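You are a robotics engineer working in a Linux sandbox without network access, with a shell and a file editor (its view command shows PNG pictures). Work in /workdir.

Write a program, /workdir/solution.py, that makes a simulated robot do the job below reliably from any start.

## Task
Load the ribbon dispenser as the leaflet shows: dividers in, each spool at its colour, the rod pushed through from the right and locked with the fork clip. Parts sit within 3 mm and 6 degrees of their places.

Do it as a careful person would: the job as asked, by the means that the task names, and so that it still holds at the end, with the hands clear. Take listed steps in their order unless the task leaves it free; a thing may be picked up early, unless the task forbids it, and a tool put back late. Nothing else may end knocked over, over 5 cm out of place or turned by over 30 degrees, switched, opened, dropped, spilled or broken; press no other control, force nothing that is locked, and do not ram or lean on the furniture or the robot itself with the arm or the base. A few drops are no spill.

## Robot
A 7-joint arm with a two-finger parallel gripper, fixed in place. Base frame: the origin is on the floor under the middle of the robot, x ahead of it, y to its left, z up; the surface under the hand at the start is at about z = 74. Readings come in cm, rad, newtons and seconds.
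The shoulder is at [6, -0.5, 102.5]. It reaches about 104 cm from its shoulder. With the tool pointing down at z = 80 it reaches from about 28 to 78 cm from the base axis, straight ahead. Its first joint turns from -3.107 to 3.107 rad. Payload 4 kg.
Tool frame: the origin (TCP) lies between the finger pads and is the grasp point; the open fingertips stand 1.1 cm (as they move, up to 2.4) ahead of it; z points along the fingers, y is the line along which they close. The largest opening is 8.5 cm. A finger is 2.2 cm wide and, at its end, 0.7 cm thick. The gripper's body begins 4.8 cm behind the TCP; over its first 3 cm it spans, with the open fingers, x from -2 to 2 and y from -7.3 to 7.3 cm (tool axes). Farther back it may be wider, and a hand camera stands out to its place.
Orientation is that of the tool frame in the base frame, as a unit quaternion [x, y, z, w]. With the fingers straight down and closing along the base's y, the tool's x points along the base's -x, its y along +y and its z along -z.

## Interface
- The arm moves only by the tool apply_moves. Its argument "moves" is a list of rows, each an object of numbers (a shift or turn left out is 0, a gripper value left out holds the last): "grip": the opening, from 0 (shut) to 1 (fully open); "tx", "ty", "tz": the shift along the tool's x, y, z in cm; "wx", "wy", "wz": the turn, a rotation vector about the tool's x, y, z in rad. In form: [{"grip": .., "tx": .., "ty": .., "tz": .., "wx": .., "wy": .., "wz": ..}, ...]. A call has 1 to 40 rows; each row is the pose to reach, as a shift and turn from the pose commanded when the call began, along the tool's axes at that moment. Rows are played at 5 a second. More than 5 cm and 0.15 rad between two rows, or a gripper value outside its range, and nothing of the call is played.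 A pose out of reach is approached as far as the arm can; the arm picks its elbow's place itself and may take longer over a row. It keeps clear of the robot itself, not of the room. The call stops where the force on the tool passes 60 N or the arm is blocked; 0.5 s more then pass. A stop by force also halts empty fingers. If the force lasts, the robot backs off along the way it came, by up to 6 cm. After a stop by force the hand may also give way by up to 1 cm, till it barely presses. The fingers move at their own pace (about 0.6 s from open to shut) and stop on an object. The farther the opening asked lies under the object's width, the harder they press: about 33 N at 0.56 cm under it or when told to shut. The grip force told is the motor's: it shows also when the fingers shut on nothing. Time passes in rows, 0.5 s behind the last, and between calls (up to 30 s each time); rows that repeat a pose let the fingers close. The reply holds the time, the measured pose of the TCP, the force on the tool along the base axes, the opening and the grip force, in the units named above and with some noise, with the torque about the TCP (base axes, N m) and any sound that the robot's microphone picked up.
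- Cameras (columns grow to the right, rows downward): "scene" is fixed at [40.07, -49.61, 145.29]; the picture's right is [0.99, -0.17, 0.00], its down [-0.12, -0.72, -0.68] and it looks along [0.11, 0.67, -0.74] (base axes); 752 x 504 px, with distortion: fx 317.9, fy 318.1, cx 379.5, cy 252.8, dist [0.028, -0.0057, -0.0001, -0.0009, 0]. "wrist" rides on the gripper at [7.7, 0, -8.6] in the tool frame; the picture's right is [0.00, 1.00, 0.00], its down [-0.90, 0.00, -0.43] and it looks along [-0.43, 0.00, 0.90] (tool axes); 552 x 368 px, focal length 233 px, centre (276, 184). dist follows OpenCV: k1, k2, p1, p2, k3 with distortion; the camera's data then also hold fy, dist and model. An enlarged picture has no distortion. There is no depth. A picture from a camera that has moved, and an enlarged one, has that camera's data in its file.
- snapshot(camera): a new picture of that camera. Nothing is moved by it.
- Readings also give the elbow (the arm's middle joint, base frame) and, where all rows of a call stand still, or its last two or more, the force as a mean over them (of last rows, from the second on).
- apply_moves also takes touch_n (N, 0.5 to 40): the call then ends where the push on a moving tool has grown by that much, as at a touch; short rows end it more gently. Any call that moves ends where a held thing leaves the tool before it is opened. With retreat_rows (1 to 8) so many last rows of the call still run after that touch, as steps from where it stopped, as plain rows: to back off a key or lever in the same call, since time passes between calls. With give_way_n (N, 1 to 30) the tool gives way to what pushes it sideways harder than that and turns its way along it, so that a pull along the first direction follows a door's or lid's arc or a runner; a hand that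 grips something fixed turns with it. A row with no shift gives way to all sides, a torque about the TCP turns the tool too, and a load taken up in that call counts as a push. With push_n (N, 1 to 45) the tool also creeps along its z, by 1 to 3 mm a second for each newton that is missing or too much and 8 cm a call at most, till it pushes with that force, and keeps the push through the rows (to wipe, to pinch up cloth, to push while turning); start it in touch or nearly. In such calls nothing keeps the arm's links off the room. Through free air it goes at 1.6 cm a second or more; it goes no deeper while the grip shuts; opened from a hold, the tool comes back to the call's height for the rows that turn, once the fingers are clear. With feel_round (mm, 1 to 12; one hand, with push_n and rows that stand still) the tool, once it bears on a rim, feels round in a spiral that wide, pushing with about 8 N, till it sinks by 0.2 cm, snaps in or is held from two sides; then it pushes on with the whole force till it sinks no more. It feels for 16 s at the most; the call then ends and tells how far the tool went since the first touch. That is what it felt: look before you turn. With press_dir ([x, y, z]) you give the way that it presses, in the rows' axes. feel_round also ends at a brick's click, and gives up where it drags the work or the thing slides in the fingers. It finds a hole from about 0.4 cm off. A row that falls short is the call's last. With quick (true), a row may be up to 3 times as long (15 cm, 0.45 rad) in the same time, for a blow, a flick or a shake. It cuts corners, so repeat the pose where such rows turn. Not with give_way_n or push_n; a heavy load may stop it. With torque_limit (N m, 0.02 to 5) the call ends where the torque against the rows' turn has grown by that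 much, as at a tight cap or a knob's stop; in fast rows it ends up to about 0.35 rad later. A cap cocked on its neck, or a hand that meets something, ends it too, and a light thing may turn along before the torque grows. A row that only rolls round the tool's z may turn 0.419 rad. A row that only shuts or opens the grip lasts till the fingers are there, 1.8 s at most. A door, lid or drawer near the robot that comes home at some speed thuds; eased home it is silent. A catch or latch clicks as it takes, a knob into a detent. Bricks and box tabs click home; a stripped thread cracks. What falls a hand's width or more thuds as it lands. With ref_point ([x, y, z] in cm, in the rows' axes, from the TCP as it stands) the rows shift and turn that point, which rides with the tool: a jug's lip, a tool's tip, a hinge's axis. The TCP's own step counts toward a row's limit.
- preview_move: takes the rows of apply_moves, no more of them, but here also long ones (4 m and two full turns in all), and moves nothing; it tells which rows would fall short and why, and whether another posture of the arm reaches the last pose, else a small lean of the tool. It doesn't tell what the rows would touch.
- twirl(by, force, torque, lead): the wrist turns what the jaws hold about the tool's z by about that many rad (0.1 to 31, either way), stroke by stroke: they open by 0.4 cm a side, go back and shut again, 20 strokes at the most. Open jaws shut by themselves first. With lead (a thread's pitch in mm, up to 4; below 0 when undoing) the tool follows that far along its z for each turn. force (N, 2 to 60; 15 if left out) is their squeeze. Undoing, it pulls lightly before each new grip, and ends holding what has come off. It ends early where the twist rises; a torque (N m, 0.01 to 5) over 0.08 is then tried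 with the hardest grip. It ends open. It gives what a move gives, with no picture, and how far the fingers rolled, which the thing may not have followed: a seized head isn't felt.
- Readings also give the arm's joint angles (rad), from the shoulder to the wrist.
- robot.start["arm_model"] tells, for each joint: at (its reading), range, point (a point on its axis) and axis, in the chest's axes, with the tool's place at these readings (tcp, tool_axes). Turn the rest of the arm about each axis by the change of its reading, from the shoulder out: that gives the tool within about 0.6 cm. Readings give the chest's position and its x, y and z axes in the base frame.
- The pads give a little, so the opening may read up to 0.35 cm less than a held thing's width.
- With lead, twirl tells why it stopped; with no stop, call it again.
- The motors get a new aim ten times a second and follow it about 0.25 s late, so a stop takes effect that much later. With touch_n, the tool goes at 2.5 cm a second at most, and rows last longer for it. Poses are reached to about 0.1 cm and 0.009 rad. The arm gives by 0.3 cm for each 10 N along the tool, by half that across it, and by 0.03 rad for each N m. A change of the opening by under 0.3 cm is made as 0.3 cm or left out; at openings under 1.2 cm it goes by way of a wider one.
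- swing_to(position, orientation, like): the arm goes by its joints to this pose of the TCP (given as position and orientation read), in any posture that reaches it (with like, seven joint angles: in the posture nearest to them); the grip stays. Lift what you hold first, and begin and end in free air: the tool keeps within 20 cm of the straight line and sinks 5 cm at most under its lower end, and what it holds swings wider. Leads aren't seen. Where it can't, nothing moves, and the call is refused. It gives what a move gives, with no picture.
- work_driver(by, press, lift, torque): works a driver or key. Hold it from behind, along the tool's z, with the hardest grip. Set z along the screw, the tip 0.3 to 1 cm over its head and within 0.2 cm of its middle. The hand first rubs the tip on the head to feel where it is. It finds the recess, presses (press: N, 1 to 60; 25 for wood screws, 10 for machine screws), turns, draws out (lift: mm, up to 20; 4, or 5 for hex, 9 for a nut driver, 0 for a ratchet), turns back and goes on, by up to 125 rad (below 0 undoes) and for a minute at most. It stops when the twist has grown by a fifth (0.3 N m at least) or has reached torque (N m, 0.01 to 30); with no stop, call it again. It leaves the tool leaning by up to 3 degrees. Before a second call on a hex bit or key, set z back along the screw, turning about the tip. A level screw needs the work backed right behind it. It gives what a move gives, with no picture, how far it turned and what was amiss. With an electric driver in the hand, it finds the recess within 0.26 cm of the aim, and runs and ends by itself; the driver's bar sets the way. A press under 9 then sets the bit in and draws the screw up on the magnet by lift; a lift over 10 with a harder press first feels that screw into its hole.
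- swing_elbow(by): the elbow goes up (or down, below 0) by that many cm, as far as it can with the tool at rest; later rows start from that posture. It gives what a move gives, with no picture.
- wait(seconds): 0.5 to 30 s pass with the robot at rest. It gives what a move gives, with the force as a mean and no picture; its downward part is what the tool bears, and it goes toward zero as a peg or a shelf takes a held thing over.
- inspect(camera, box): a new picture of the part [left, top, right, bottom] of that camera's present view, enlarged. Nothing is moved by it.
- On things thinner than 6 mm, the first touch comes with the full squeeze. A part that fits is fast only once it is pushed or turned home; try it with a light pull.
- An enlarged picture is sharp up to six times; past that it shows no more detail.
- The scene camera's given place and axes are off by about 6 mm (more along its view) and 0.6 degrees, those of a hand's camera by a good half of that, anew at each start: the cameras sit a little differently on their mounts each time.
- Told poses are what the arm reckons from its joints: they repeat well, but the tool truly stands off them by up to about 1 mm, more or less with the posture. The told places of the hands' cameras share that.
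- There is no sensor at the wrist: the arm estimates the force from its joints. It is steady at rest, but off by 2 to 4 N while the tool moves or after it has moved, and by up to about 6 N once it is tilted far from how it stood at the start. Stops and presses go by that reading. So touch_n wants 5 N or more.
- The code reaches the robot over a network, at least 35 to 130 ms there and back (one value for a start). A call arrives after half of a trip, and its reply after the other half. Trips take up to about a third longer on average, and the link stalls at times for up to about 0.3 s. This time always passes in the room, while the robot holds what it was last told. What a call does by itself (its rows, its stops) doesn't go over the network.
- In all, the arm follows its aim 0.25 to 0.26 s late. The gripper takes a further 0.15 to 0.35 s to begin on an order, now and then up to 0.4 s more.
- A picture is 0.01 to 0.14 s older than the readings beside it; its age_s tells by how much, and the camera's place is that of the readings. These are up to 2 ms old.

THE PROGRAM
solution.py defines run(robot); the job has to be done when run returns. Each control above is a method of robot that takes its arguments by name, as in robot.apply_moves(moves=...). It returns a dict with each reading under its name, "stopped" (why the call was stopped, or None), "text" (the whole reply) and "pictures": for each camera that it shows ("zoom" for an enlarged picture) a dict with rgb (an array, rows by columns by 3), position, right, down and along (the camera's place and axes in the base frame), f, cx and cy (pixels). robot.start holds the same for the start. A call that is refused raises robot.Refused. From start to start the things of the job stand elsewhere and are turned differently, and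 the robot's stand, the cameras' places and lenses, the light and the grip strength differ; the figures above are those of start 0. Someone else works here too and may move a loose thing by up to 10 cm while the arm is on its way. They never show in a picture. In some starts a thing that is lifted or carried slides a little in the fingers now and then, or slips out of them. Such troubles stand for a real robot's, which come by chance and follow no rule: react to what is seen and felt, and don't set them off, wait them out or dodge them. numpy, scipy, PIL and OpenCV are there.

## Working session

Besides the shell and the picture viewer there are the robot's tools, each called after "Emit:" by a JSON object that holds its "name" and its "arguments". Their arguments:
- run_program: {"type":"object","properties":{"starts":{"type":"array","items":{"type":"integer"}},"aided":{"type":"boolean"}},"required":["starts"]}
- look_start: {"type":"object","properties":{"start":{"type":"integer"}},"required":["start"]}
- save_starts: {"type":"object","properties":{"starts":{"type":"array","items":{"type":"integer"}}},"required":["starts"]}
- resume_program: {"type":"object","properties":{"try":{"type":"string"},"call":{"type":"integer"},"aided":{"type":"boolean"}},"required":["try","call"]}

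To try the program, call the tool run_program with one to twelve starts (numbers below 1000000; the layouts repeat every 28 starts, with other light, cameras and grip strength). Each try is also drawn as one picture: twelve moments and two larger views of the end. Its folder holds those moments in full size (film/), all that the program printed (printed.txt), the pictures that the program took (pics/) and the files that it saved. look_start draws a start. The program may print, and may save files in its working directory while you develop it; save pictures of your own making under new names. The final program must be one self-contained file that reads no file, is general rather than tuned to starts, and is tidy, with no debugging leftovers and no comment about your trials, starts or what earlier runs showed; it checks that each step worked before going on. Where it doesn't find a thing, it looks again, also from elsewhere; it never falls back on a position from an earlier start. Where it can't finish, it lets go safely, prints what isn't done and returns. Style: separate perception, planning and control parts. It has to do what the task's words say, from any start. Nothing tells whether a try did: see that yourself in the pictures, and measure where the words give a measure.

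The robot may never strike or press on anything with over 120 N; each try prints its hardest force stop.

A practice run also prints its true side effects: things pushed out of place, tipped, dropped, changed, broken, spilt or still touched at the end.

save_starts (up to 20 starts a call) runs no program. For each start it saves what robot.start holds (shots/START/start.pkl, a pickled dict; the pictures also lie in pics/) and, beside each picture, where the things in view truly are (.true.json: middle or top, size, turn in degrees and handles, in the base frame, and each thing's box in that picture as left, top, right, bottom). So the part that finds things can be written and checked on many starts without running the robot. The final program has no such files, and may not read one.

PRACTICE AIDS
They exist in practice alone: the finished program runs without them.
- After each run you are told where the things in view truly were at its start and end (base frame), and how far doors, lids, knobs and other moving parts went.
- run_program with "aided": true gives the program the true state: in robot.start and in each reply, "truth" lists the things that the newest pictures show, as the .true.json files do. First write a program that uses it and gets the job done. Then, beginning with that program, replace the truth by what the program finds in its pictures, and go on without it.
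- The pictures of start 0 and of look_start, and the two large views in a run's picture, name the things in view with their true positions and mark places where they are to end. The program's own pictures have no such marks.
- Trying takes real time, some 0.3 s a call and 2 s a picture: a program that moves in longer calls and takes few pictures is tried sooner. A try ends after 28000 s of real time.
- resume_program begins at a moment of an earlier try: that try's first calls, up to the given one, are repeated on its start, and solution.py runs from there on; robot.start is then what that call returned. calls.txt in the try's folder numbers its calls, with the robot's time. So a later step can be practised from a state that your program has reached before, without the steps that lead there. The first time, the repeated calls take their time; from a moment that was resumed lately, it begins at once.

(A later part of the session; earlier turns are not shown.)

```bash
cd /workdir && cat src/g_plan.py
```

```text
# --------------------------------------------------------------------------
# Planning: reach, routes, grasps and places to put things
# --------------------------------------------------------------------------

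SHOULDER = np.array([6.0, -0.5, 102.5])
UPPER_ARM, FOREARM, HAND_LENGTH = 42.1, 31.45, 30.95
HAND_DOWN = turn(EX, 180)  # fingers down, camera on the side of +x
OPEN = 8.5
PICK_STANDOFF = 4.5
SEAT_TRIES = 3  # with one grasp
GRAZE, BRUSH = -0.08, -0.45  # the least room for the hand in a plan, and with a part that it already holds


def posture(T):
    """The easiest joint angles with the elbow upright for a tool pose, and their strain.

    The strain is 0 at ease, and infinite out of reach or beyond the end of a joint.
    """
    wrist = place(T, (0, 0, -HAND_LENGTH)) - SHOULDER
    span = np.linalg.norm(wrist)
    if not 28 < span < 72.3:
        return None, np.inf
    swing = np.arctan2(wrist[1], wrist[0])
    lean = np.arccos(wrist[2] / span) - np.arccos((UPPER_ARM ** 2 + span ** 2 - FOREARM ** 2) / (2 * UPPER_ARM * span))
    bend = np.arccos((span ** 2 - UPPER_ARM ** 2 - FOREARM ** 2) / (2 * UPPER_ARM * FOREARM))
    R = (Rotation.from_euler("ZY", [swing, lean + bend]).as_matrix().T @ T[:3, :3]) * (-1, -1, 1)
    options = []
    for side in (1, -1):
        roll, twist = -np.arctan2(side * R[1, 2], side * R[0, 2]), -np.arctan2(side * R[2, 1], -side * R[2, 0])
        flex = side * np.arccos(np.clip(R[2, 2], -1, 1))
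        shares = [(1.0 - bend) / 0.7, (abs(roll) - 1.1) / 1.0, min(0.5 - flex, 0.4) / 0.5,
                  (abs(flex) - 1.6) / 0.35, (abs(twist) - 1.9) / 0.95]
        options.append((np.array([swing, lean, 0, bend, roll, flex, twist]),
                        np.inf if max(shares) > 1 else float(np.sum(np.maximum(shares, 0) ** 2))))
    return min(options, key=lambda option: option[1])


def strain(T):
    return posture(T)[1]


def lean_and_twist(T):
    """A tool's lean from the vertical as a rotation vector, and its twist about the vertical."""
    axis = np.cross(-EZ, T[:3, 2])
    lean = unit(axis) * np.radians(angle_between(-EZ, T[:3, 2]))
    twist = heading(Rotation.from_rotvec(-lean).apply(T[:3, 0]))
    outward = heading(place(T, (0, 0, -HAND_LENGTH)) - SHOULDER)
    return lean, outward + (twist - outward + 180) % 360 - 180


def between(start, goal):
    """Tool poses from one to the other that never twist the wrist across the end of its range."""
    (lean_a, twist_a), (lean_b, twist_b) = lean_and_twist(start), lean_and_twist(goal)
    count = 1 + int(max(np.linalg.norm(goal[:3, 3] - start[:3, 3]) / 4.2,
                        (np.radians(abs(twist_b - twist_a)) + np.linalg.norm(lean_b - lean_a)) / 0.14))
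    return [nudge(np.r_[start[:3, 3] + s * (goal - start)[:3, 3], lean_a + s * (lean_b - lean_a)])
            @ turn(EZ, twist_a + s * (twist_b - twist_a)) @ HAND_DOWN for s in np.linspace(0, 1, count + 1)]


def lowest(T, load=None):
    """The height of the lowest point of the hand and of what it holds."""
    points = [fingers_shape(0).corners, fingers_shape(OPEN).corners, hand_body_shape().corners]
    if load is not None:
        points.append(load)
    return place(T, np.vstack(points))[:, 2].min()


def route(start, goal, floor, load=None):
    """Poses that lead up, across with everything above the floor, and down to the goal."""
    start, end = (raised(T, max(floor - lowest(T, load), 0)) for T in (start, goal))
    return [raised(T, max(floor - lowest(T, load), 0)) for T in between(start, end)] + [goal]


def overlooks():
    """Tool poses, in pairs, from which the camera sees the back and the front of the bench."""
    places = ((60, -10), (50, 14), (62, 18), (50, -18), (60, 2), (46, 28))
    tilts = cycle([turn(EY, -23) @ HAND_DOWN, turn(EY, -15) @ HAND_DOWN])
    return [moved(R, (x, y, TABLE_Z + 46) - place(R, CAMERA_MOUNT[:3, 3])) for (x, y), R in zip(places, tilts)]


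def ring_of_vantages(point, floor):
    """Tool poses from which the camera sees a point from three sides."""
    outward = turn(EZ, heading(point - SHOULDER))
    return [vantage(point, 21, floor, like=outward @ turn(EY, -tilt) @ turn(EZ, twist) @ HAND_DOWN)
            for tilt, twist in ((8, 85), (25, 0), (8, -85))]


def vantage(point, distance, floor, load=None, like=None, aside=0.0):
    """A tool pose from which the camera sees a point just above the fingertips."""
    sight = CAMERA_MOUNT @ turn(EX, 7) @ shift(aside, 0, distance)
    outward = turn(EZ, heading(point - SHOULDER))
    options = [(0.0, like)] if like is not None else []
    options += [(0.5 + abs(tilt - 18) / 40, outward @ turn(EY, -tilt) @ HAND_DOWN) for tilt in range(-12, 43, 6)]
    poses = []
    for cost, R in options:
        T = pose(R[:3, :3], point - R[:3, :3] @ sight[:3, 3])
        T = raised(T, max(floor - lowest(T, load), 0))
        poses.append((cost + 0.6 * strain(T), T))
    cost, T = min(poses, key=lambda option: option[0])
    if cost == np.inf:
        raise Setback("no place to look from")
    return T


def likeliest(patches, last_seen, searched):
    """Where to look among (place, area) patches: at one of a part's size, near by and not yet searched."""
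    def doubt(patch):
        near, area = patch
        return (abs(np.log(area / 8)) + np.linalg.norm((near - last_seen)[:2]) / 10
                + 1.5 * sum(np.linalg.norm((near - spot)[:2]) < 2.5 for spot in searched))

    return min(patches, key=doubt)[0]


@dataclass(eq=False)
class Grasp:
    tool: np.ndarray  # in the part's frame
    width: float
    opening: float
    cost: float
    to_seat: bool = True


def pinch(point, approach, closing, width, depth):
    """The tool pose that has a point on the pads' middle line, so far behind the fingertips."""
    R = np.c_[np.cross(closing, approach), closing, approach]
    return pose(R, point - R[:, 2] * (finger_reach(width) - depth))


def slanted_pinch(z, far_face, slant, width):
    """Pads on the sides of a flat part, slanted out of its plane, down to its far face."""
    T = pinch(np.array([0, 0, z]), turn(EX, slant)[:3, :3] @ -EZ, EX, width, 0)
    into, tip = np.sign(slant) * EY, finger_reach(width)
    low_side = np.sign(T[:3, 0] @ into) * min(abs(90 - abs(slant)) / 35, 1)
    T = T @ shift(-0.95 * low_side, 0, 0.15)
    corners = place(T, [(-1.09, 0, tip), (1.09, 0, tip)])
    return moved(T, into * (far_face - (corners @ into).max()))


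def about(axis, degrees):
    """The way down, turned about an axis."""
    return turn(axis, degrees)[:3, :3] @ -EZ


def both(angles):
    return sorted({s * a for a in angles for s in (-1, 1)})


def face_grasps(width, spots, cost):
    """Pads on the faces of a flat part, at (x, z, angles of approach) and at the mirror images of these."""
    return [Grasp(pinch(np.array([s * x, 0, z]), about(EY, s * a), EY, width, 0.3), width, width + 1.05, cost, False)
            for x, z, angles in spots for a in angles for s in (-1, 1)]


def divider_grasps():
    tab_faces = [Grasp(pinch(np.array([0, 0, z]), about(EY, a), EY, 0.37, depth), 0.37, opening,
                       abs(a) / 40 + cost, abs(a) < 50)
                 for a in both((0, 8, 14, 20, 28, 40, 60, 85))
                 for z, depth, opening, cost in ((4.1, 1.1, 1.7, 0), (4.6, 0.7, 1.5, 0.7), (4.6, 0.2, 1.3, 1.5))]
    tab_sides = [Grasp(slanted_pinch(4.35, 0.14, a, 2.36), 2.36, 3.5, 1.5 + abs(abs(a) - 45) / 30, abs(a) < 60)
                 for a in both((35, 45, 55, 70, 90))]
    across = [Grasp(slanted_pinch(z, 0.14, a, width), width, width + 1.15, 4 + abs(abs(a) - 90) / 60, False)
              for z, width, angles in ((0.85, 5.8, (35, 50, 70, 90, 110, 130, 145)), (4.6, 2.36, (20, 110, 130)))
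              for a in both(angles)]
    end_to_end = [Grasp(shift(z=DIVIDER_TOP / 2) @ turn(EY, 90) @ slanted_pinch(0, 0.14, a, DIVIDER_TOP),
                        DIVIDER_TOP, DIVIDER_TOP + 1.1, 4.5, False) for a in both(range(45, 136, 15))]
    corners = [(0.9, 4.7, (-20, 10, 40, 70, 100)), (1.9, 1.9, (10, 40, 70)), (2.2, 1, (30, 60, 90, 135, 180)),
               (0.3, 0.7, (150, 180))]
    return tab_faces + tab_sides + across + end_to_end + face_grasps(0.37, corners, 5)


def spool_grasps():
    openings = ((6.8, 0), (5.7, 0.5))
    return ([Grasp(pinch(np.zeros(3), about(EX, a), EX, 4.9, 0.5 + abs(a) / 50), 4.9, opening,
                   abs(a) / 15 + cost, a == 0) for a in both((0, 15, 30)) for opening, cost in openings]
            + [Grasp(slanted_pinch(0, 0.9, a, 4.9), 4.9, opening, 2 + abs(abs(a) - 45) / 30 + cost, False)
               for a in both((35, 45, 55, 70, 90)) for opening, cost in openings])


def rod_grasps():
    return ([Grasp(pinch(np.array([0, -1.6, 0]), about(EX, a), -EX, 2.36, 0.45), 2.36, 4.0, cost)
             for a, cost in ((21, 0), (18, 0.4))]
            + [Grasp(pinch(np.array([0, y, 0]), about(EX, a), s * EX, width, 0.4), width, width + 1.3,
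                     2 + abs(a) / 20 + y / 10, False)
               for y, width in ((-1.25, 2.36), (2.5, 1.0), (6, 1.0), (9, 1.0)) for a in both((0, 20)) for s in (-1, 1)])


def clip_grasps():
    head_sides = [Grasp(slanted_pinch(z, 0.5, a, 2.94), 2.94, opening, abs(abs(a) - 45) / 20 + cost + z - 0.8,
                        abs(a) < 62)
                  for a in both((35, 40, 45, 52, 60, 75, 90)) for z in (0.8, 1.3)
                  for opening, cost in ((4.4, 0), (3.6, 0.6))]
    sides = [Grasp(slanted_pinch(z, far_face, a, 2.94), 2.94, 4.0, cost + (abs(abs(a) - 80) > 10), False)
             for z in (0.8, -1, -2.5, -3.7) for a in both((45, 70, 90, 110, 135))
             for far_face, cost in ((0.8, 3), (0.15, 4))]
    head_faces = [Grasp(pinch(np.array([0, 0, 0.9]), about(EY, a), EY, 1.16, 0.4), 1.16, 2.4,
                        2.5 + abs(a) / 40, abs(a) < 50) for a in both((0, 20, 45, 70, 90))]
    return head_sides + sides + head_faces + face_grasps(0.42, [(0, -3.8, (150, 180)), (0.8, -1.6, (70, 110))], 6)


# The ways to hold a part, apart from those that its symmetries give
GRASPS = {"divider": divider_grasps(), "spool": spool_grasps(), "rod": rod_grasps(), "clip": clip_grasps()}


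def symmetries(kind):
    """The turns that leave a part looking the same."""
    flips = [np.eye(4)] if kind == "rod" else [np.eye(4), turn(EZ, 180)]
    rolls = range(0, 360, 10) if kind in ("rod", "spool") else [0]
    return [turn(EY, roll) @ flip for roll in rolls for flip in flips]


@dataclass(eq=False)
class Target:
    """A place for a part, which it enters from so far off along a way."""
    pose: np.ndarray
    way: np.ndarray
    standoff: float
    fixture: Thing = None
    is_final: bool = False
    cost: float = 0.0


@dataclass
class Pick:
    """A tool pose at which to grip a part, and the way from there to where the hand sets out."""
    tool: np.ndarray
    grasp: Grasp
    way: np.ndarray
    cost: float


def pose_cost(T):
    lean = angle_between(T[:3, 2], -EZ)
    return np.inf if lean > 65 else strain(T) + (lean / 40) ** 2


def hand_room(T, width, placed):
    """The least gap that the fingers, at this opening, and the hand's body keep."""
    return min(clearance(fingers_shape(width), T, placed, 0.6), clearance(hand_body_shape(), T, placed, 1.3) - 0.7)


def pick_cost(scene, part, pick):
    """What it costs to bring the fingers round a part; infinite if the hand has no room."""
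    others, T = scene.placed(part), pick.tool
    start = moved(T, PICK_STANDOFF * pick.way)
    if max(strain(raised(T, 9)), strain(start)) == np.inf or hand_room(T, pick.grasp.width, others) < GRAZE:
        return np.inf
    room, others = np.inf, others + [(part.shape, raised(part.pose, 0.1))]
    for U in (raised(T, 0.15), moved(T, 1.2 * pick.way), moved(T, 3 * pick.way), raised(start, 1.5)):
        room = min(room, hand_room(U, pick.grasp.opening, others))
        if room < 0.08:
            return np.inf
    return 2 * (0.6 - room)


def place_cost(scene, part, T, grasp, target, least_room):
    """What it costs to bring the hand to this tool pose along the target's way, and off it."""
    others, hover = scene.placed(part), 0.0  # how far over the table the part hangs when the fingers touch it
    if target.fixture is None:
        hover = max(-hand_room(T, grasp.width, []), -hand_room(T, release_opening(grasp), []), 0)
    T = raised(T, hover)
    far = moved(T, target.way * target.standoff)
    if max(strain(raised(far, 6)), strain(raised(T, 6))) == np.inf:
        return np.inf
    way_in = [moved(T, target.way * back) for back in np.arange(0, target.standoff, 1.2)] + [far, raised(far, 4)]
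    way_out = [raised(T, height) for height in (0, 1.5, 3, 5)]
    room = np.inf
    for U, width in chain(product(way_out, [release_opening(grasp)]), product(way_in, [grasp.width])):
        room = min(room, hand_room(U, width, others))
        if room < least_room:
            return np.inf
    dragging = max(0.35 - room, 0) if target.way[2] < 0.5 else 0  # on a level way a graze takes the thing along
    return strain(far) + 2 * (0.6 - room) + 8 * (hover + dragging)


def release_opening(grasp):
    return min(grasp.opening, grasp.width + 1.1)


def cheapest(options, true_cost, patience=60):
    """Of (rough cost, option) pairs, the option that costs least once the rest of its cost is added."""
    best, choice = np.inf, None
    for k, (cost, option) in enumerate(sorted((o for o in options if o[0] < np.inf), key=lambda o: o[0])):
        if cost >= best or (choice is not None and k > patience):
            break
        cost += true_cost(option)
        if cost < best:
            best, choice = cost, option
    return best, choice


def plan_place(scene, part, grasp, targets, least_room=GRAZE):
    """The best target for a part in this grasp: (cost, (target, turn of the part in it))."""
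    options = [(target.cost + pose_cost(target.pose @ turned @ grasp.tool), (target, turned))
               for target in targets if grasp.to_seat or not target.is_final
               for turned in symmetries(part.kind)
               if (target.pose @ turned @ grasp.tool)[2, 2] < -0.4]

    def rest_of_cost(option):
        target, turned = option
        return place_cost(scene, part, target.pose @ turned @ grasp.tool, grasp, target, least_room)

    return cheapest(options, rest_of_cost, 6)


def levelled(part):
    """The pose of a flat part that leans sideways, as if its raised side lay as low as the other."""
    x, _, z = part.pose[:3, :3].T
    level = unit(np.cross(EZ, z))
    level *= np.sign(level @ x)
    return raised(pose(np.c_[level, np.cross(z, level), z], part.pose[:3, 3]), -abs(x[2]) * part.shape.high[0])


def pick_frames(part):
    """The frames in which to lay out a part's grasps, with their costs; level pads miss no thin edge."""
    if part.kind in ("rod", "spool"):
        return [(pose(facing(part.pose[:3, 1], 0)[:3, :3], part.pose[:3, 3]), 0)]
    if abs(part.pose[2, 1]) > 0.9 and abs(part.pose[2, 0]) > 0.06:
        return [(levelled(part), 0), (part.pose, 1.5)]
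    return [(part.pose, 0)]


def picks_of(part):
    """The picks within reach: from straight above, or along the fingers, which gets them round a leaning part."""
    picks = []
    for (frame, cost), grasp, turned in product(pick_frames(part), GRASPS[part.kind], symmetries(part.kind)):
        T = frame @ turned @ grasp.tool
        cost += grasp.cost + pose_cost(T)
        if cost < np.inf:
            picks.append(Pick(T, grasp, EZ, cost))
            if T[2, 2] > -0.98:
                picks.append(Pick(T, grasp, -T[:3, 2], cost + 3))
    return picks


def can_be_gripped(scene, part):
    return any(pick_cost(scene, part, pick) < np.inf for pick in picks_of(part))


def plan_transfer(scene, part, targets):
    """The best pick from which a part can be put at one of the targets, or None."""
    @lru_cache(maxsize=None)
    def onward_cost(grasp):
        return plan_place(scene, part, grasp, targets)[0]

    def rest_of_cost(pick):
        onward = onward_cost(pick.grasp)
        return onward + pick_cost(scene, part, pick) if onward < np.inf else np.inf

    cost, pick = cheapest([(pick.cost, pick) for pick in picks_of(part)], rest_of_cost, 25)
    return pick and replace(pick, cost=cost)


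def free_spot(scene, part, offsets):
    """A point of the table, near the middle of the bench, with room at these offsets from it."""
    spots = scene.bare_spots
    for shape, T in scene.placed(part):
        spots = spots[shape.depth(place(inv(T), spots + EZ * 0.5)) > 1]
    if not len(spots):
        return None
    grid = np.round(spots[:, :2] - spots[:, :2].min(0)).astype(int) + 1
    bare = np.zeros(grid.max(0) + 2, bool)
    bare[tuple(grid.T)] = True
    room = ndimage.distance_transform_edt(bare)
    least = np.min([ndimage.map_coordinates(room, (grid + offset[:2]).T, order=0) for offset in offsets], axis=0)
    score = np.minimum(least, 8) - 0.12 * np.abs(np.hypot(*spots[:, :2].T) - 57)
    score -= 0.04 * np.linalg.norm(spots - scene.dispenser.pose[:3, 3], axis=1)
    return spots[score.argmax()] if least[score.argmax()] > 3 else None


def on_lowest_corner(part, R):
    return raised(R, -place(R, part.shape.corners)[:, 2].min())


def table_targets(scene, part, restings):
    """Places on the bare table for a part in these attitudes, turned so that the hand gets at it well."""
    targets = []
    spot = free_spot(scene, part, [np.zeros(3)])
    for degrees in (0, 25, -25, 50, -50, 90, -90):
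        if part is scene.rod:
            R = turn(EZ, heading(scene.dispenser.pose[:3, 0]) + degrees)
            spot = free_spot(scene, part, [R[:3, 1] * y for y in (-9, -4, 0, 5, 10)])
        elif spot is not None:
            R = turn(EZ, heading(spot - SHOULDER) + degrees - 90)
        if spot is not None:
            targets += [Target(shift(*spot) @ R @ resting, EZ, 2.0, cost=abs(degrees) / 50) for resting in restings]
    return targets


def spare_targets(scene, part):
    """Lists of places where a part can be put in any case; a flat one at last with an edge down, to tip over flat."""
    yield table_targets(scene, part, [LYING[part.kind]])
    if part is not scene.rod:
        yield table_targets(scene, part, [on_lowest_corner(part, facing(EY + 0.7 * EZ, spin))
                                          for spin in range(0, 360, 45)])


def rest_targets(scene, part):
    """The free places for a part in the rest that it came from."""
    rest = {"divider": scene.rack, "spool": scene.spool_rest}.get(part.kind)
    if rest is None or rest.pose is None:
        return []
    others = scene.placed(part, rest, scene.leaflet)
    return [Target(T, EZ, 3.5, rest) for T in scene.seats(rest, part)[::3]
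            if clearance(part.shape, raised(T, 1.5), others, 1.8) > 1.5]


def leading_on(scene, part, targets):
    """Those of the targets from which a part could be taken on to its seat, with the cost of that added."""
    before, found = part.pose, []
    for target in targets:
        part.pose = target.pose
        pick = plan_transfer(scene, part, final_targets(scene, part))
        if pick:
            found.append(replace(target, cost=target.cost + pick.cost))
    part.pose = before
    return found


def stopovers(scene, part, use_rest=True):
    """Lists of places, best first, where a part can be set down to be taken in a better grasp."""
    if use_rest:
        yield leading_on(scene, part, rest_targets(scene, part))
    if part.kind == "spool":
        yield leading_on(scene, part, table_targets(scene, part, [shift(z=SPOOL_RADIUS)]))
    yield leading_on(scene, part, table_targets(scene, part, [LYING[part.kind]]))


def rod_target(scene):
    """The rod's seat; over a rest that stands under its way it comes in a little downhill, so that the knob clears."""
    rests = scene.placed(scene.dispenser, *scene.parts)
    room = min(clearance(ROD, scene.rod_seat(back), rests) for back in range(20))
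    T = scene.rod_seat() @ turn(EX, -1 if room < 0.2 else 0)
    return Target(T, -T[:3, 1], ROD_LENGTH + 1.5, scene.dispenser, True)


def final_targets(scene, part):
    """The seat in the dispenser that a part goes to next."""
    if part is scene.rod:
        return [rod_target(scene)]
    if part is scene.clip:
        prongs_first = shift(z=CLIP_HEAD / 2) @ turn(EX, -9) @ shift(z=-CLIP_HEAD / 2)
        return [Target(scene.clip_seat() @ prongs_first, EZ, 5.8, scene.dispenser, True)]
    return [Target(T, EZ, 3.5 if part.kind == "divider" else 6.5, scene.dispenser, True)
            for T in scene.vacant(scene.homes(part), part)[:1]]


def rod_target_like(scene, T):
    """The rod's target, rolled as a rod in this pose is."""
    target = rod_target(scene)
    return replace(target, pose=min((target.pose @ turned for turned in symmetries("rod")),
                                    key=lambda U: angle_between(U[:3, 2], T[:3, 2])))


def due_parts(scene):
    """The parts that may go in next, in the leaflet's order; one that lies in the way comes first."""
    waiting = [part for part in scene.parts if not scene.is_home(part)]
    return sorted((part for part in waiting if part.kind == waiting[0].kind),
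                  key=lambda part: part.pose is None or not scene.in_dispenser(part))


def plan_pick(scene, part):
    """How to take a part to its seat, or else to a stopover, or at least into the open."""
    if can_be_gripped(scene, part):
        for targets in chain([final_targets(scene, part)], stopovers(scene, part), spare_targets(scene, part)):
            pick = plan_transfer(scene, part, targets)
            if pick:
                return pick
    return None


def fingertips_on(part):
    """Tool poses, the easiest first, in which the shut fingertips have come down on the middle of a part."""
    outward, tools = turn(EZ, heading(part.middle - SHOULDER)), []
    for lean, twist in product((0, 15, 30), range(-135, 136, 45)):
        R = outward @ turn(EY, -lean) @ turn(EZ, twist) @ HAND_DOWN
        T = moved(R, part.middle + 6 * EZ - finger_reach(0) * R[:3, 2])
        for _ in range(12):
            T = raised(T, -clearance(fingers_shape(0), T, [(part.shape, part.pose)]))
        if strain(raised(T, 9)) < np.inf:
            tools.append(T)
    return sorted(tools, key=pose_cost)


def free_slides(scene, part):
    """Level shifts, short and long, along which a part meets nothing."""
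    others, slides = scene.placed(part), []
    least = min(clearance(part.shape, raised(part.pose, 0.2), others), 0) - 0.05
    for way in directions(0, 16):
        for length in np.arange(0.5, 6.1, 0.5):
            if clearance(part.shape, moved(part.pose, length * way + 0.2 * EZ), others) < least:
                break
            if length % 2 == 0 and scene.on_bench(part.middle + (length + part.shape.radius) * way):
                slides.append(length * way)
    return slides


def plan_drag(scene, part):
    """The tool poses between which the fingertips draw a part that cannot be gripped to a better place, or None."""
    others, tools, before = scene.placed(part), fingertips_on(part), part.pose
    tools = [T for T in tools if min(hand_room(raised(T, h), 0, others) for h in (0, 2, 5)) > 0]

    def tool_for(slide):
        return next((T for T in tools if strain(moved(T, slide + 9 * EZ)) < np.inf
                     and min(hand_room(moved(T, s * slide), 0, others) for s in (0.3, 0.65, 1)) > 0), None)

    def crowding(slide):
        end = part.middle + slide
        room = min(shape.depth(place(inv(T), [end]))[0] for shape, T in others)
        return 0.25 * max(np.hypot(*end[:2]) - 65, 0) - min(room, 7)

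    def rest_of_cost(slide):
        if tool_for(slide) is None:
            return np.inf
        part.pose = moved(before, slide)
        helps, part.pose = can_be_gripped(scene, part), before
        return 0 if helps else 3

    _, slide = cheapest([(crowding(slide), slide) for slide in free_slides(scene, part)], rest_of_cost, 8)
    return None if slide is None else (tool_for(slide), moved(tool_for(slide), slide))


def next_part(scene):
    """The part to take next: one that can be gripped, if there is such, else one that can be drawn out."""
    due = due_parts(scene)
    found = [part for part in due if part.pose is not None]
    if not found:
        raise Setback(f"the {due[0].name} was not found")
    return next((part for plan in (plan_pick, plan_drag) for part in found if len(found) == 1 or plan(scene, part)),
                found[0])


def plan_put(scene, part, grasp, misses):
    """Where the held part goes: its seat, after some misses a stopover, at last any bare spot."""
    first = [final_targets(scene, part)] if misses < SEAT_TRIES and part in due_parts(scene) else []
    for targets in chain(first, stopovers(scene, part, misses < SEAT_TRIES + 2), spare_targets(scene, part)):
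        _, choice = plan_place(scene, part, grasp, targets, BRUSH)
        if choice:
            target, turned = choice
            return replace(target, pose=target.pose @ turned)
    raise Setback(f"there is no room for the {part.name}")


def plan_push(scene, grasp, target):
    """The rod's target with the roll that suits the rest of its way, where the arm is less stretched."""
    target = replace(target, standoff=12.5)
    _, choice = plan_place(scene, scene.rod, grasp, [target], BRUSH)
    return replace(target, pose=target.pose @ choice[1]) if choice else target


def plan_press(scene):
    """The tool pose that has the shut fingertips on the clip's head."""
    head = place(scene.clip.pose, (0, 0, CLIP_HEAD))
    tools = [pinch(head, -EZ, side * scene.dispenser.pose[:3, k], 0, 0) for k in (0, 1) for side in (-1, 1)]
    return min(tools, key=lambda T: strain(T) + strain(raised(T, 6)))
```

```bash
cd /workdir && cat src/i_look.py src/h_arm.py src/f_scene.py
```

```text
# --------------------------------------------------------------------------
# Control: looking about the bench
# --------------------------------------------------------------------------

SEARCH_FLOOR = TABLE_Z + 14  # over things that are not known yet


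class Camera:
    """The camera on the hand."""

    def __init__(self, robot, arm):
        self.robot, self.arm = robot, arm
        self.mount, self.gains, self.whole = CAMERA_MOUNT, None, None

    def _view(self, picture):
        if self.gains is None:
            self.gains = wood_gains(picture["rgb"])
        return View((picture["rgb"] * self.gains / 255).astype(np.float32), picture["f"],
                    (picture["cx"] - 0.5, picture["cy"] - 0.5), self.arm.pose, self.arm.width, self.mount)

    def snapshot(self):
        self.whole = self._view(self.robot.snapshot(camera="wrist")["pictures"]["wrist"])
        return self.whole

    def close_up(self, points):
        """The part of the camera's view that shows these points, enlarged."""
        whole = self.whole
        whole = View(whole.image, whole.focal, whole.centre, self.arm.pose, self.arm.width, self.mount)
        pixels = np.clip(whole.project(points), 0, whole.size)
        low, high = pixels.min(0), pixels.max(0)
        share = max(*(high - low) / whole.size, whole.pixels_per_cm(points.mean(0)) / FINEST_SCALE, 0.2)
        if share > 0.9:
            return self.snapshot()
        half = share * whole.size / 2
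        middle = np.clip((low + high) / 2, half, whole.size - half)
        zoom = self.robot.inspect(camera="wrist", box=np.r_[middle - half, middle + half].tolist())
        return self._view(zoom["pictures"]["zoom"])


class Lookout:
    """Takes the camera to where it sees best, and keeps the scene up to date."""

    def __init__(self, camera, arm, scene):
        self.camera, self.arm, self.scene = camera, arm, scene
        self.overlooks = cycle(overlooks())
        self.searched = defaultdict(list)  # by tone, the places looked at in vain
        self.side = -1  # changes with each fresh start, so that a glare does not blind it twice

    def look_from(self, tool, points):
        self.arm.travel(tool, self.scene.floor)
        return self.camera.close_up(points)

    def look_from_both_sides(self, points):
        floor = max(self.scene.floor, SEARCH_FLOOR)
        return [self.look_from(vantage(points.mean(0), 22, floor, self.arm.load, aside=aside), points)
                for aside in (-7.5, 7.5)]

    def overlook(self):
        if self.camera.whole is None:
            self.arm.swing(next(self.overlooks))
        else:
            self.arm.travel(next(self.overlooks), self.scene.floor)
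        return self.camera.snapshot()

    def take_stock(self):
        """Find everything anew, apart from the part in the hand and those in their seats."""
        scene = self.scene
        for part in scene.parts:
            if not scene.is_home(part):
                part.pose = None
        self.side = -self.side
        overviews = [self.overlook(), self.overlook()]
        self.find_fixtures(overviews)
        close_views = [self.look_over(fixture) for fixture in scene.fixtures if fixture.pose is not None]
        for part in scene.missing():
            self.find_stray(part, [overviews, *close_views])
        scene.bare_spots = bare_table(overviews, scene.on_bench)

    def find_fixtures(self, views):
        scene = self.scene
        if scene.leaflet.pose is None:
            scene.leaflet.shape = find_backdrop(views[0])
            scene.leaflet.pose = None if scene.leaflet.shape is None else np.eye(4)
        placed = [] if scene.leaflet.pose is None else [(scene.leaflet.shape, scene.leaflet.pose)]
        for fixture in scene.fixtures:
            fit = find_fixture(fixture.shape, views, placed,
                               scene.on_bench if fixture is scene.dispenser else scene.by_dispenser)
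            if fit.edges > LEAST_EDGES:
                placed.append((fixture.shape, fit.pose))
                scene.move(fixture, facing_like(fit.pose, fixture.pose))
            elif fixture is scene.dispenser:
                raise Setback("the dispenser was not found")
            else:
                fixture.pose = None

    def calibrate(self):
        """Measure where the camera sits on the hand, which way the dispenser faces, and its dots. Returns the views."""
        scene, dispenser, camera = self.scene, self.scene.dispenser, self.camera
        others, points = scene.placed(dispenser), surround(dispenser, 1.5)
        views = [self.look_from(tool, points) for tool in ring_of_vantages(dispenser.middle, scene.floor)]
        views += self.look_from_both_sides(points)
        fits = [fit_shape(DISPENSER, dispenser.pose @ turn(EZ, a), views, ON_TABLE, others) for a in (0, 180)]
        rough = max(fits, key=lambda fit: dots_shown(views, fit.pose)).pose
        mount, T = calibrate_mount(*calibrate_mount(camera.mount, rough, views, others), views, others)
        colours = bay_colours(views, T)
        if judge(DISPENSER, T, views, others).edges < 0.5 or colours is None:
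            dispenser.pose = None
            raise Setback("the dispenser could not be measured")
        camera.mount, dispenser.pose, scene.bay_colours = mount, T, colours
        return views

    def look_over(self, fixture):
        """Measure a fixture from close by, and find the missing parts that sit in it. Returns the views."""
        scene = self.scene
        if fixture is scene.dispenser and scene.bay_colours is None:
            return self.calibrate()
        views = self.look_from_both_sides(surround(fixture, 2.5))
        turns = (0, 180) if fixture is scene.rod_rest else (0,)  # from afar its two ends look alike
        for _ in range(2):
            fit = max((fit_shape(fixture.shape, fixture.pose @ turn(EZ, a), views, ON_TABLE, scene.placed(fixture))
                       for a in turns), key=lambda fit: fit.edges)
            scene.move(fixture, on_table(fit.pose))
            for part in scene.missing():
                found = find_seated(part, scene.seats(fixture, part), views, scene.placed())
                if is_convincing(part, found):
                    part.pose = found.pose
        if fit.edges < LEAST_EDGES:
            if fixture is scene.dispenser:
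                raise Setback("the dispenser is not where it was")
            fixture.pose = None
        return views

    def review(self, parts):
        """Find the parts of a finished step anew in the dispenser, before the next step hides them."""
        for part in parts:
            self.scene.lose(part, part.middle)
        self.look_over(self.scene.dispenser)

    def find_stray(self, part, view_sets):
        """Look closely at the patches of a part's tone that nothing known explains."""
        scene, placed, searched = self.scene, self.scene.placed(), self.searched[part.tone]
        patches = [patch for views in view_sets for patch in sightings(views, part.tone, placed)
                   if scene.on_bench(patch[0])]
        reach, best = 2 * part.shape.radius if part.kind == "rod" else part.shape.radius + 3, Fit(None)
        for _ in patches[:3]:
            near = likeliest(patches, scene.last_seen.get(part.name, scene.dispenser.middle), searched)
            views = self.look_from_both_sides(near + reach * np.r_[np.eye(3)[:2], -np.eye(3)[:2]])
            for group in attitudes(part.kind):
                fit = find_loose(part.shape, part.tone, group, views, near, placed)
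                if (is_convincing(part, fit) and fit.quality > best.quality
                        and -0.9 < clearance(part.shape, fit.pose, placed) < 0.5):
                    part.pose, best = grounded(part, fit.pose, views, placed), fit
                    scene.last_seen[part.name] = near
                if is_convincing(part, best, 1.8) and best.seen > 0.9:
                    return
            if is_convincing(part, best, 1.3):
                return
            searched.append(near)

    def measure(self, part, views, slack, frame=None):
        """Take a part's pose from new views, the last of which has to show it still there."""
        others = self.scene.placed(part)
        fit = fit_shape(part.shape, part.pose, views, slack, others, frame)
        last = fit_shape(part.shape, fit.pose, views[-1:], leeway(0.15, 0.15, 0.15, 0, 0, 0), others)
        if not is_convincing(part, fit) or not is_convincing(part, last, 0.65):
            self.searched[part.tone].append(part.middle)
            self.scene.lose(part, part.middle)
            raise Setback(f"the {part.name} is not where it should be")
        part.pose = grounded(part, fit.pose, views, others)
        if part is self.scene.rod and rod_entered(self.scene):
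            part.pose = threaded_pose(self.scene)

    def size_up(self, part):
        """Measure a part from both sides, before its grasp is chosen. Returns the views."""
        tools = [vantage(part.middle, 17, self.scene.floor, aside=aside * self.side) for aside in (-5, 6)]
        views = [self.look_from(tool, surround(part, 1.5)) for tool in tools]
        self.measure(part, views, slack_of(part, 0.8, 8))
        return views

    def check(self, part, fixture, tool):
        """Look at a part that the hand has just left at this tool pose, and at what it sits in."""
        scene, T = self.scene, part.pose
        if part is scene.rod and fixture is scene.dispenser:
            views = self.look_from_both_sides(surround(fixture, 2.5))
        else:
            aside = vantage(place(tool, (0, 0, 2)), 17, scene.floor, like=tool, aside=5 * self.side)
            views = [self.look_from(aside, surround(part, 1.5))]
        if fixture is not None:
            part.pose = self.measure_fixture(fixture, views, NEAR_BY) @ T
        self.measure(part, views, SLACK_IN_SEAT[part.kind] if fixture is scene.dispenser else slack_of(part, 0.6, 8))

    def measure_held(self, part, held, views):
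        """Where a part sits in the tool's frame; as a rule the pads leave it free only in their plane."""
        tool = views[-1].tool
        pivot = tool @ shift(z=finger_reach(self.arm.width) - 0.8)
        edge_on = self.arm.width < EDGE_ON_WIDTH
        fit = fit_shape(part.shape, tool @ held, views, EDGE_ON if edge_on else SLACK_IN_HAND[part.kind], frame=pivot)
        if fit.edges < 0.5 and not edge_on:
            askew = fit_shape(part.shape, fit.pose, views, SLACK_IN_HAND[part.kind] + ASKEW, frame=pivot)
            fit = askew if askew.edges > fit.edges + 0.1 else fit
        if part.kind == "rod":
            fit = fit_held_rod(fit.pose, views, pivot)
        if not is_convincing(part, fit):
            raise Setback(f"the {part.name} does not sit in the fingers as it should")
        return inv(tool) @ fit.pose

    def measure_fixture(self, fixture, views, slack, hiders=()):
        """Take a fixture's pose from new views. Returns how it has changed."""
        fit = fit_shape(fixture.shape, fixture.pose, views, slack, [*self.scene.placed(fixture), *hiders])
        if fit.edges < LEAST_EDGES:
            raise Setback(f"the {fixture.name} is not where it was")
        return self.scene.move(fixture, fit.pose)


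# --------------------------------------------------------------------------
# Control: the arm and its fingers
# --------------------------------------------------------------------------

class Arm:
    """Moves the tool through poses of the base frame and keeps track of the commanded one."""

    def __init__(self, robot):
        self.robot = robot
        self.reading = robot.start
        self.aim = self.pose
        self.load = None  # points of the held part, in the tool's frame

    @property
    def pose(self):
        return pose(Rotation.from_quat(self.reading["orientation"]).as_matrix(), self.reading["position"])

    @property
    def width(self):
        return self.reading["width"]

    def _call(self, control, **arguments):
        try:
            self.reading = control(**arguments)
        except self.robot.Refused as refusal:
            raise Setback(f"the robot refused: {refusal}") from refusal

    def _rows(self, poses, step):
        rows, last = [], self.aim
        for T in poses:
            change = difference(inv(last) @ T)
            count = 1 + int(max(np.linalg.norm(change[:3]) / step, np.linalg.norm(change[3:]) / 0.145))
            if np.abs(change).max() > 1e-4:
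                rows += [last @ nudge(change * k / count) for k in range(1, count + 1)]
            last = T
        return rows

    def glide(self, *poses, opening=None, step=4.5, touch=None):
        """Go through the poses in straight lines. Returns "done", "touch" or "short"."""
        rows = self._rows(poses, step) + [poses[-1]]
        grip = {} if opening is None else {"grip": float(min(opening / OPEN, 1))}
        guard = {} if touch is None else {"touch_n": touch}
        for first in range(0, len(rows), 40):
            batch, start = rows[first:first + 40], self.aim
            moves = [dict(zip(("tx", "ty", "tz", "wx", "wy", "wz"), map(float, difference(inv(start) @ T))), **grip)
                     for T in batch]
            self._call(self.robot.apply_moves, moves=moves, **guard)
            stopped = self.reading["stopped"] or ""
            if "as much as was asked" in stopped:
                self.aim = self._reached([start] + batch, stopped)
                return "touch"
            if stopped or "out of reach" in self.reading["text"]:
                self.aim = self.pose
                if "left the tool" in stopped:
                    self.load = None
                    raise Setback("the part slipped out of the fingers")
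                return "short"
            self.aim = batch[-1]
        return "done"

    def _reached(self, line, stopped):
        """After a touch the commanded pose lies on the rows' line, as far along as the tool got."""
        row = int(re.search(r"row (\d+)", stopped).group(1))
        poses = [a @ nudge(difference(inv(a) @ b) * s)
                 for a, b in list(zip(line, line[1:]))[max(row - 5, 0):row] for s in np.linspace(0, 1, 21)]
        return min(poses, key=lambda T: np.linalg.norm((T - self.pose)[:3, 3]))

    def grip(self, opening):
        """Open or shut the fingers where the tool stands."""
        if opening > self.width:
            self.load = None
        self.glide(self.aim, opening=opening)

    def swing(self, goal):
        """Go by the joints to the upright-elbow posture of a pose."""
        angles, _ = posture(goal)
        if angles is None:
            raise Setback("a pose is out of reach")
        self._call(self.robot.swing_to, position=goal[:3, 3].tolist(), like=angles.tolist(),
                   orientation=Rotation.from_matrix(goal[:3, :3]).as_quat().tolist())
        arrived = np.linalg.norm((self.pose - goal)[:3, 3]) < 0.5
        self.aim = goal if arrived else self.pose

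    def steer(self, goal):
        """The pose to command so that the tool, which friction holds a little off its aim, gets to the goal."""
        return pose(goal[:3, :3] @ self.pose[:3, :3].T @ self.aim[:3, :3], goal[:3, 3] + (self.aim - self.pose)[:3, 3])

    def rise(self, floor):
        """Go straight up, gently at first, till the hand and its load are above the floor."""
        height = floor - lowest(self.aim, self.load)
        if height > 0.1:
            self.glide(raised(self.aim, min(height, 1)), raised(self.aim, height), step=1.5)

    def travel(self, goal, floor, opening=None):
        """Go over everything lower than the floor to a pose; under the floor, go by touch."""
        *over, _ = route(self.aim, goal, floor, self.load)
        if self.glide(*over, opening=opening) != "done":
            self.rise(floor + 9)
            self.swing(raised(goal, max(floor + 9 - lowest(goal, self.load), 0)))
            if self.glide(over[-1], opening=opening) != "done":
                raise Setback("the arm did not get there")
        self.aim = moved(self.aim, 0.3 * (self.pose - self.aim)[:3, 3])
        if over[-1][2, 3] > goal[2, 3] and self.glide(goal, touch=9) != "done":
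            raise Setback("the hand met something on its way down")


# --------------------------------------------------------------------------
# What is known of the bench
# --------------------------------------------------------------------------

HOME_WITHIN = {"divider": 0.45, "spool": 0.45, "rod": 0.25, "clip": 0.3}


class Setback(Exception):
    """A step did not go as planned; the bench has to be looked over again."""


SETBACKS = (Setback, ValueError, cv2.error)  # the last two come from pictures that show too little to fit to


@dataclass(eq=False)
class Thing:
    name: str
    kind: str
    shape: Shape
    tone: str = "mixed"
    pose: np.ndarray = None

    @property
    def middle(self):
        return place(self.pose, self.shape.middle)


class Scene:
    def __init__(self):
        self.dispenser = Thing("dispenser", "fixture", DISPENSER)
        self.rack = Thing("divider rest", "fixture", RACK)
        self.spool_rest = Thing("spool rest", "fixture", SPOOL_REST)
        self.rod_rest = Thing("rod rest", "fixture", ROD_REST)
        self.leaflet = Thing("leaflet", "fixture", None)
        self.dividers = [Thing("divider", "divider", DIVIDER, "black") for _ in SLOT_Y]
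        self.spools = {c: Thing(c + " spool", "spool", SPOOLS[c], c) for c in COLOURS}
        self.rod = Thing("rod", "rod", ROD, "black")
        self.clip = Thing("clip", "clip", CLIP, "orange")
        self.fixtures = [self.dispenser, self.rack, self.spool_rest, self.rod_rest]
        self.parts = [*self.dividers, *self.spools.values(), self.rod, self.clip]
        self.bay_colours = None
        self.in_hand = None
        self.bare_spots = np.zeros((0, 3))
        self.last_seen = {}  # by a part's name, where such a part was lost or found loose

    def placed(self, *but):
        return [(thing.shape, thing.pose) for thing in [*self.fixtures, self.leaflet, *self.parts]
                if thing.pose is not None and thing not in but]

    def missing(self):
        return [part for part in self.parts if part.pose is None and part is not self.in_hand]

    def lose(self, part, near):
        part.pose, self.last_seen[part.name] = None, near

    @property
    def floor(self):
        """The height above which the hand and its load are clear of everything on the bench."""
        return 1.5 + max([place(T, shape.corners)[:, 2].max() for shape, T in self.placed(self.leaflet)]
                         + [TABLE_Z + WALL_TOP])

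    def on_bench(self, point):
        """Does a point lie ahead of the robot, within its reach and in front of the leaflet?"""
        back = np.inf if self.leaflet.pose is None else self.leaflet.shape.low[0]
        return 25 < point[0] < back and np.hypot(*point[:2]) < 88

    def by_dispenser(self, point):
        """Does a point lie in this job's part of the bench, rather than in another's?"""
        return self.on_bench(point) and np.linalg.norm(point - self.dispenser.middle) < 50

    def rod_seat(self, back=0.0):
        return self.dispenser.pose @ shift(0, -WALL_OUT - back, HOLE_Z)

    def clip_seat(self, above=0.0):
        return self.dispenser.pose @ shift(0, CLIP_Y, FLOOR_Z + CLIP_BLADE + above)

    def homes(self, part):
        """The seats in the dispenser in which a part may end."""
        if self.dispenser.pose is None or self.bay_colours is None:
            return []
        if part.kind == "divider":
            return [self.dispenser.pose @ shift(0, y, FLOOR_Z) for y in SLOT_Y]
        if part.kind == "spool":
            return [self.dispenser.pose @ shift(0, BAY_Y[self.bay_colours.index(part.tone)], SPOOL_SEAT_Z)]
        return [self.rod_seat() if part is self.rod else self.clip_seat()]

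    def is_home(self, part):
        return any(sits_in(part, seat, HOME_WITHIN[part.kind], 7) for seat in self.homes(part))

    def all_of(self, kind):
        return [part for part in self.parts if part.kind == kind]

    def are_home(self, parts):
        return all(self.is_home(part) for part in parts)

    def vacant(self, seats, part):
        """Those of the seats that no other part of this kind sits in."""
        return [seat for seat in seats
                if not any(sits_in(other, seat, 1.3, 30) for other in self.all_of(part.kind) if other is not part)]

    def seats(self, fixture, part):
        """The vacant poses in which a part may be found in a fixture."""
        local = []
        if fixture is self.dispenser:
            local = {"divider": [shift(0, y, FLOOR_Z) for y in SLOT_Y],
                     "spool": [shift(0, y, SPOOL_SEAT_Z) for y in BAY_Y],
                     "rod": [shift(0, -WALL_OUT - back, HOLE_Z) for back in np.arange(0, 13, 0.8)],
                     "clip": [shift(0, CLIP_Y, FLOOR_Z + CLIP_BLADE + above) for above in (0, 1, 2)]}[part.kind]
        elif (fixture, part.kind) == (self.rack, "divider"):
            local = [shift(x, y, REST_FLOOR) for y in RACK_Y for x in (0, -1, 1)]
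        elif (fixture, part.kind) == (self.spool_rest, "spool"):
            local = [shift(0, y, SPOOL_REST_Z) for y in np.arange(-12.8, 13, 0.8)]
        elif (fixture, part.kind) == (self.rod_rest, "rod"):
            local = [turn(EZ, a) @ shift(0, y, ROD_REST_Z) for a in (0, 180) for y in (-7.2, -8, -8.7, -9.5)]
        return self.vacant([fixture.pose @ T for T in local], part)

    def move(self, fixture, T):
        """Take a new pose for a fixture, and with it for the parts at home in it. Returns the change."""
        change = np.eye(4) if fixture.pose is None else T @ inv(fixture.pose)
        for part in self.parts:
            if fixture is self.dispenser and self.is_home(part):
                part.pose = change @ part.pose
        fixture.pose = T
        return change

    def in_dispenser(self, part):
        x, y, _ = place(inv(self.dispenser.pose), part.middle)
        return abs(x) < 3.5 and abs(y) < 9


def sits_in(part, seat, within, degrees):
    """Does a part lie in this seat, whichever way round it may do so?"""
    if part.pose is None:
        return False
    T = inv(seat) @ part.pose
    axes = [1] if part.kind in ("spool", "rod") else [1, 2]
    return (np.linalg.norm(place(T, part.shape.middle) - part.shape.middle) < within
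            and all(abs(T[k, k]) > np.cos(np.radians(degrees)) for k in axes)
            and {"spool": 1, "rod": T[1, 1]}.get(part.kind, T[2, 2]) > 0)


def rod_entered(scene):
    """Does the rod reach into the dispenser's first wall? It may hang there by its tip, at a slope."""
    T = inv(scene.dispenser.pose) @ scene.rod.pose
    if T[1, 1] < 0.9:
        return False
    outside = (-WALL_OUT - T[1, 3]) / T[1, 1]
    x, _, z = place(T, (0, outside, 0))
    return abs(x) < 1.2 and z < WALL_TOP and -1 < outside < ROD_LENGTH - 0.3


def threaded_pose(scene):
    """The pose of a rod that has entered: while it stands far out, the hole tells its slope better than pictures."""
    T = scene.rod.pose
    knob = place(T, (0, -KNOB_LENGTH / 2, 0))
    along, to_hole = T[:3, 1], scene.rod_seat()[:3, 3] - knob
    if np.linalg.norm(to_hole) < 8:
        return T
    return shift(*knob) @ turn(np.cross(along, to_hole), angle_between(along, to_hole)) @ shift(*-knob) @ T


def clip_entered(scene):
    """How far the clip stands above its seat with its prongs in the guide, or None."""
    if scene.clip.pose is not None:
        T = inv(scene.clip_seat()) @ scene.clip.pose
        x, y, z = place(T, (0, 0, -CLIP_BLADE))
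        if T[2, 2] > 0.96 and abs(x) < 0.4 and abs(y) < 0.3 and z + CLIP_BLADE < GUIDE_TOP - FLOOR_Z - 0.15:
            return z + CLIP_BLADE
    return None
```

```bash
cd /workdir && cat mk.py && ls runs | tail -30 && sed -n 110,135p runs/041_start524/calls.txt && cat runs/041_start524/printed.txt
```

```text
"""mk.py [final] | [extra files...] [resume=try:stateindex]"""
import sys,glob,pickle,numpy as np
s=''.join(open(f).read() for f in sorted(glob.glob('/workdir/src/*.py')))
a=sys.argv[1:]
if a!=['final']:
    s+=open('/workdir/dev/shim.py').read()
    for x in a:
        if x.startswith('resume='):
            t,c=x[7:].split(':'); S=[k for k in pickle.load(open(f'/workdir/runs/{t}/dev.pkl','rb'))['states'] if k['call']==int(c)][-1]
            def plain(v): return v.tolist() if isinstance(v,(np.ndarray,np.generic)) else [plain(u) for u in v] if isinstance(v,list) else {k:plain(u) for k,u in v.items()} if isinstance(v,dict) else v
            S['bare']=S['bare'].tobytes(); s+='\n_RESUME=%r\n'%pickle.dumps(plain(S),3).hex()
        else: s+='\n'+open(x).read()
open('/workdir/solution.py','w').write(s)
compile(s,'solution.py','exec')
035_start431
035_start435
036_start376
037_start421
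038_start421
039_start504
039_start505
039_start506
039_start507
039_start508
039_start509
039_start510
039_start511
039_start512
039_start513
039_start514
039_start515
040_start504
041_start516
041_start517
041_start518
041_start519
041_start520
041_start521
041_start522
041_start523
041_start524
041_start525
041_start526
041_start527
110 182.3 s apply_moves
111 182.4 s inspect
112 185.2 s apply_moves
113 185.2 s inspect
114 187.6 s apply_moves
115 187.6 s inspect
116 190.0 s apply_moves
117 191.1 s apply_moves
118 191.1 s inspect
119 193.9 s apply_moves
120 195.0 s apply_moves
121 197.4 s apply_moves
122 197.4 s inspect
123 199.1 s apply_moves
124 201.5 s apply_moves
125 202.5 s apply_moves
126 204.0 s apply_moves
127 206.3 s apply_moves
128 206.4 s snapshot
129 209.5 s apply_moves
130 209.6 s snapshot
131 218.9 s apply_moves
132 218.9 s inspect
133 220.5 s apply_moves
134 220.6 s inspect
135 223.7 s apply_moves
Looking again: the part slipped out of the fingers.
Looking again: the part slipped out of the fingers.
Looking again: the divider is not where it should be.
Looking again: the divider cannot be reached.
Looking again: the divider cannot be reached.
Looking again: the divider cannot be reached.
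Looking again: the divider cannot be reached.
Looking again: the divider is not where it should be.
Looking again: the divider is not where it should be.
Looking again: the divider is not where it should be.
Looking again: the divider cannot be reached.
Looking again: the divider cannot be reached.
Looking again: the divider cannot be reached.
Looking again: the divider cannot be reached.
Looking again: the divider cannot be reached.
Looking again: the divider cannot be reached.
Looking again: the divider is not where it should be.
Looking again: the divider cannot be reached.
Looking again: the divider cannot be reached.
Looking again: the divider is not where it should be.
Looking again: the divider is not where it should be.
Looking again: the divider cannot be reached.
Looking again: the divider is not where it should be.
Looking again: the divider is not where it should be.
Looking again: the divider is not where it should be.
Looking again: the divider is not where it should be.
Looking again: the divider was not found.
Looking again: the divider is not where it should be.
Looking again: the divider is not where it should be.
Looking again: the divider cannot be reached.
Looking again: the divider is not where it should be.
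Looking again: the divider cannot be reached.
Looking again: the divider is not where it should be.
Looking again: the divider cannot be reached.
Looking again: the divider is not where it should be.
Looking again: the divider cannot be reached.
Looking again: the divider is not where it should be.
Looking again: the divider is not where it should be.
Looking again: the divider is not where it should be.
Looking again: the divider cannot be reached.
Looking again: the divider cannot be reached.
Looking again: the divider cannot be reached.
Not in place: divider, divider, red spool, yellow spool, green spool, blue spool, pink spool, rod, clip.
```

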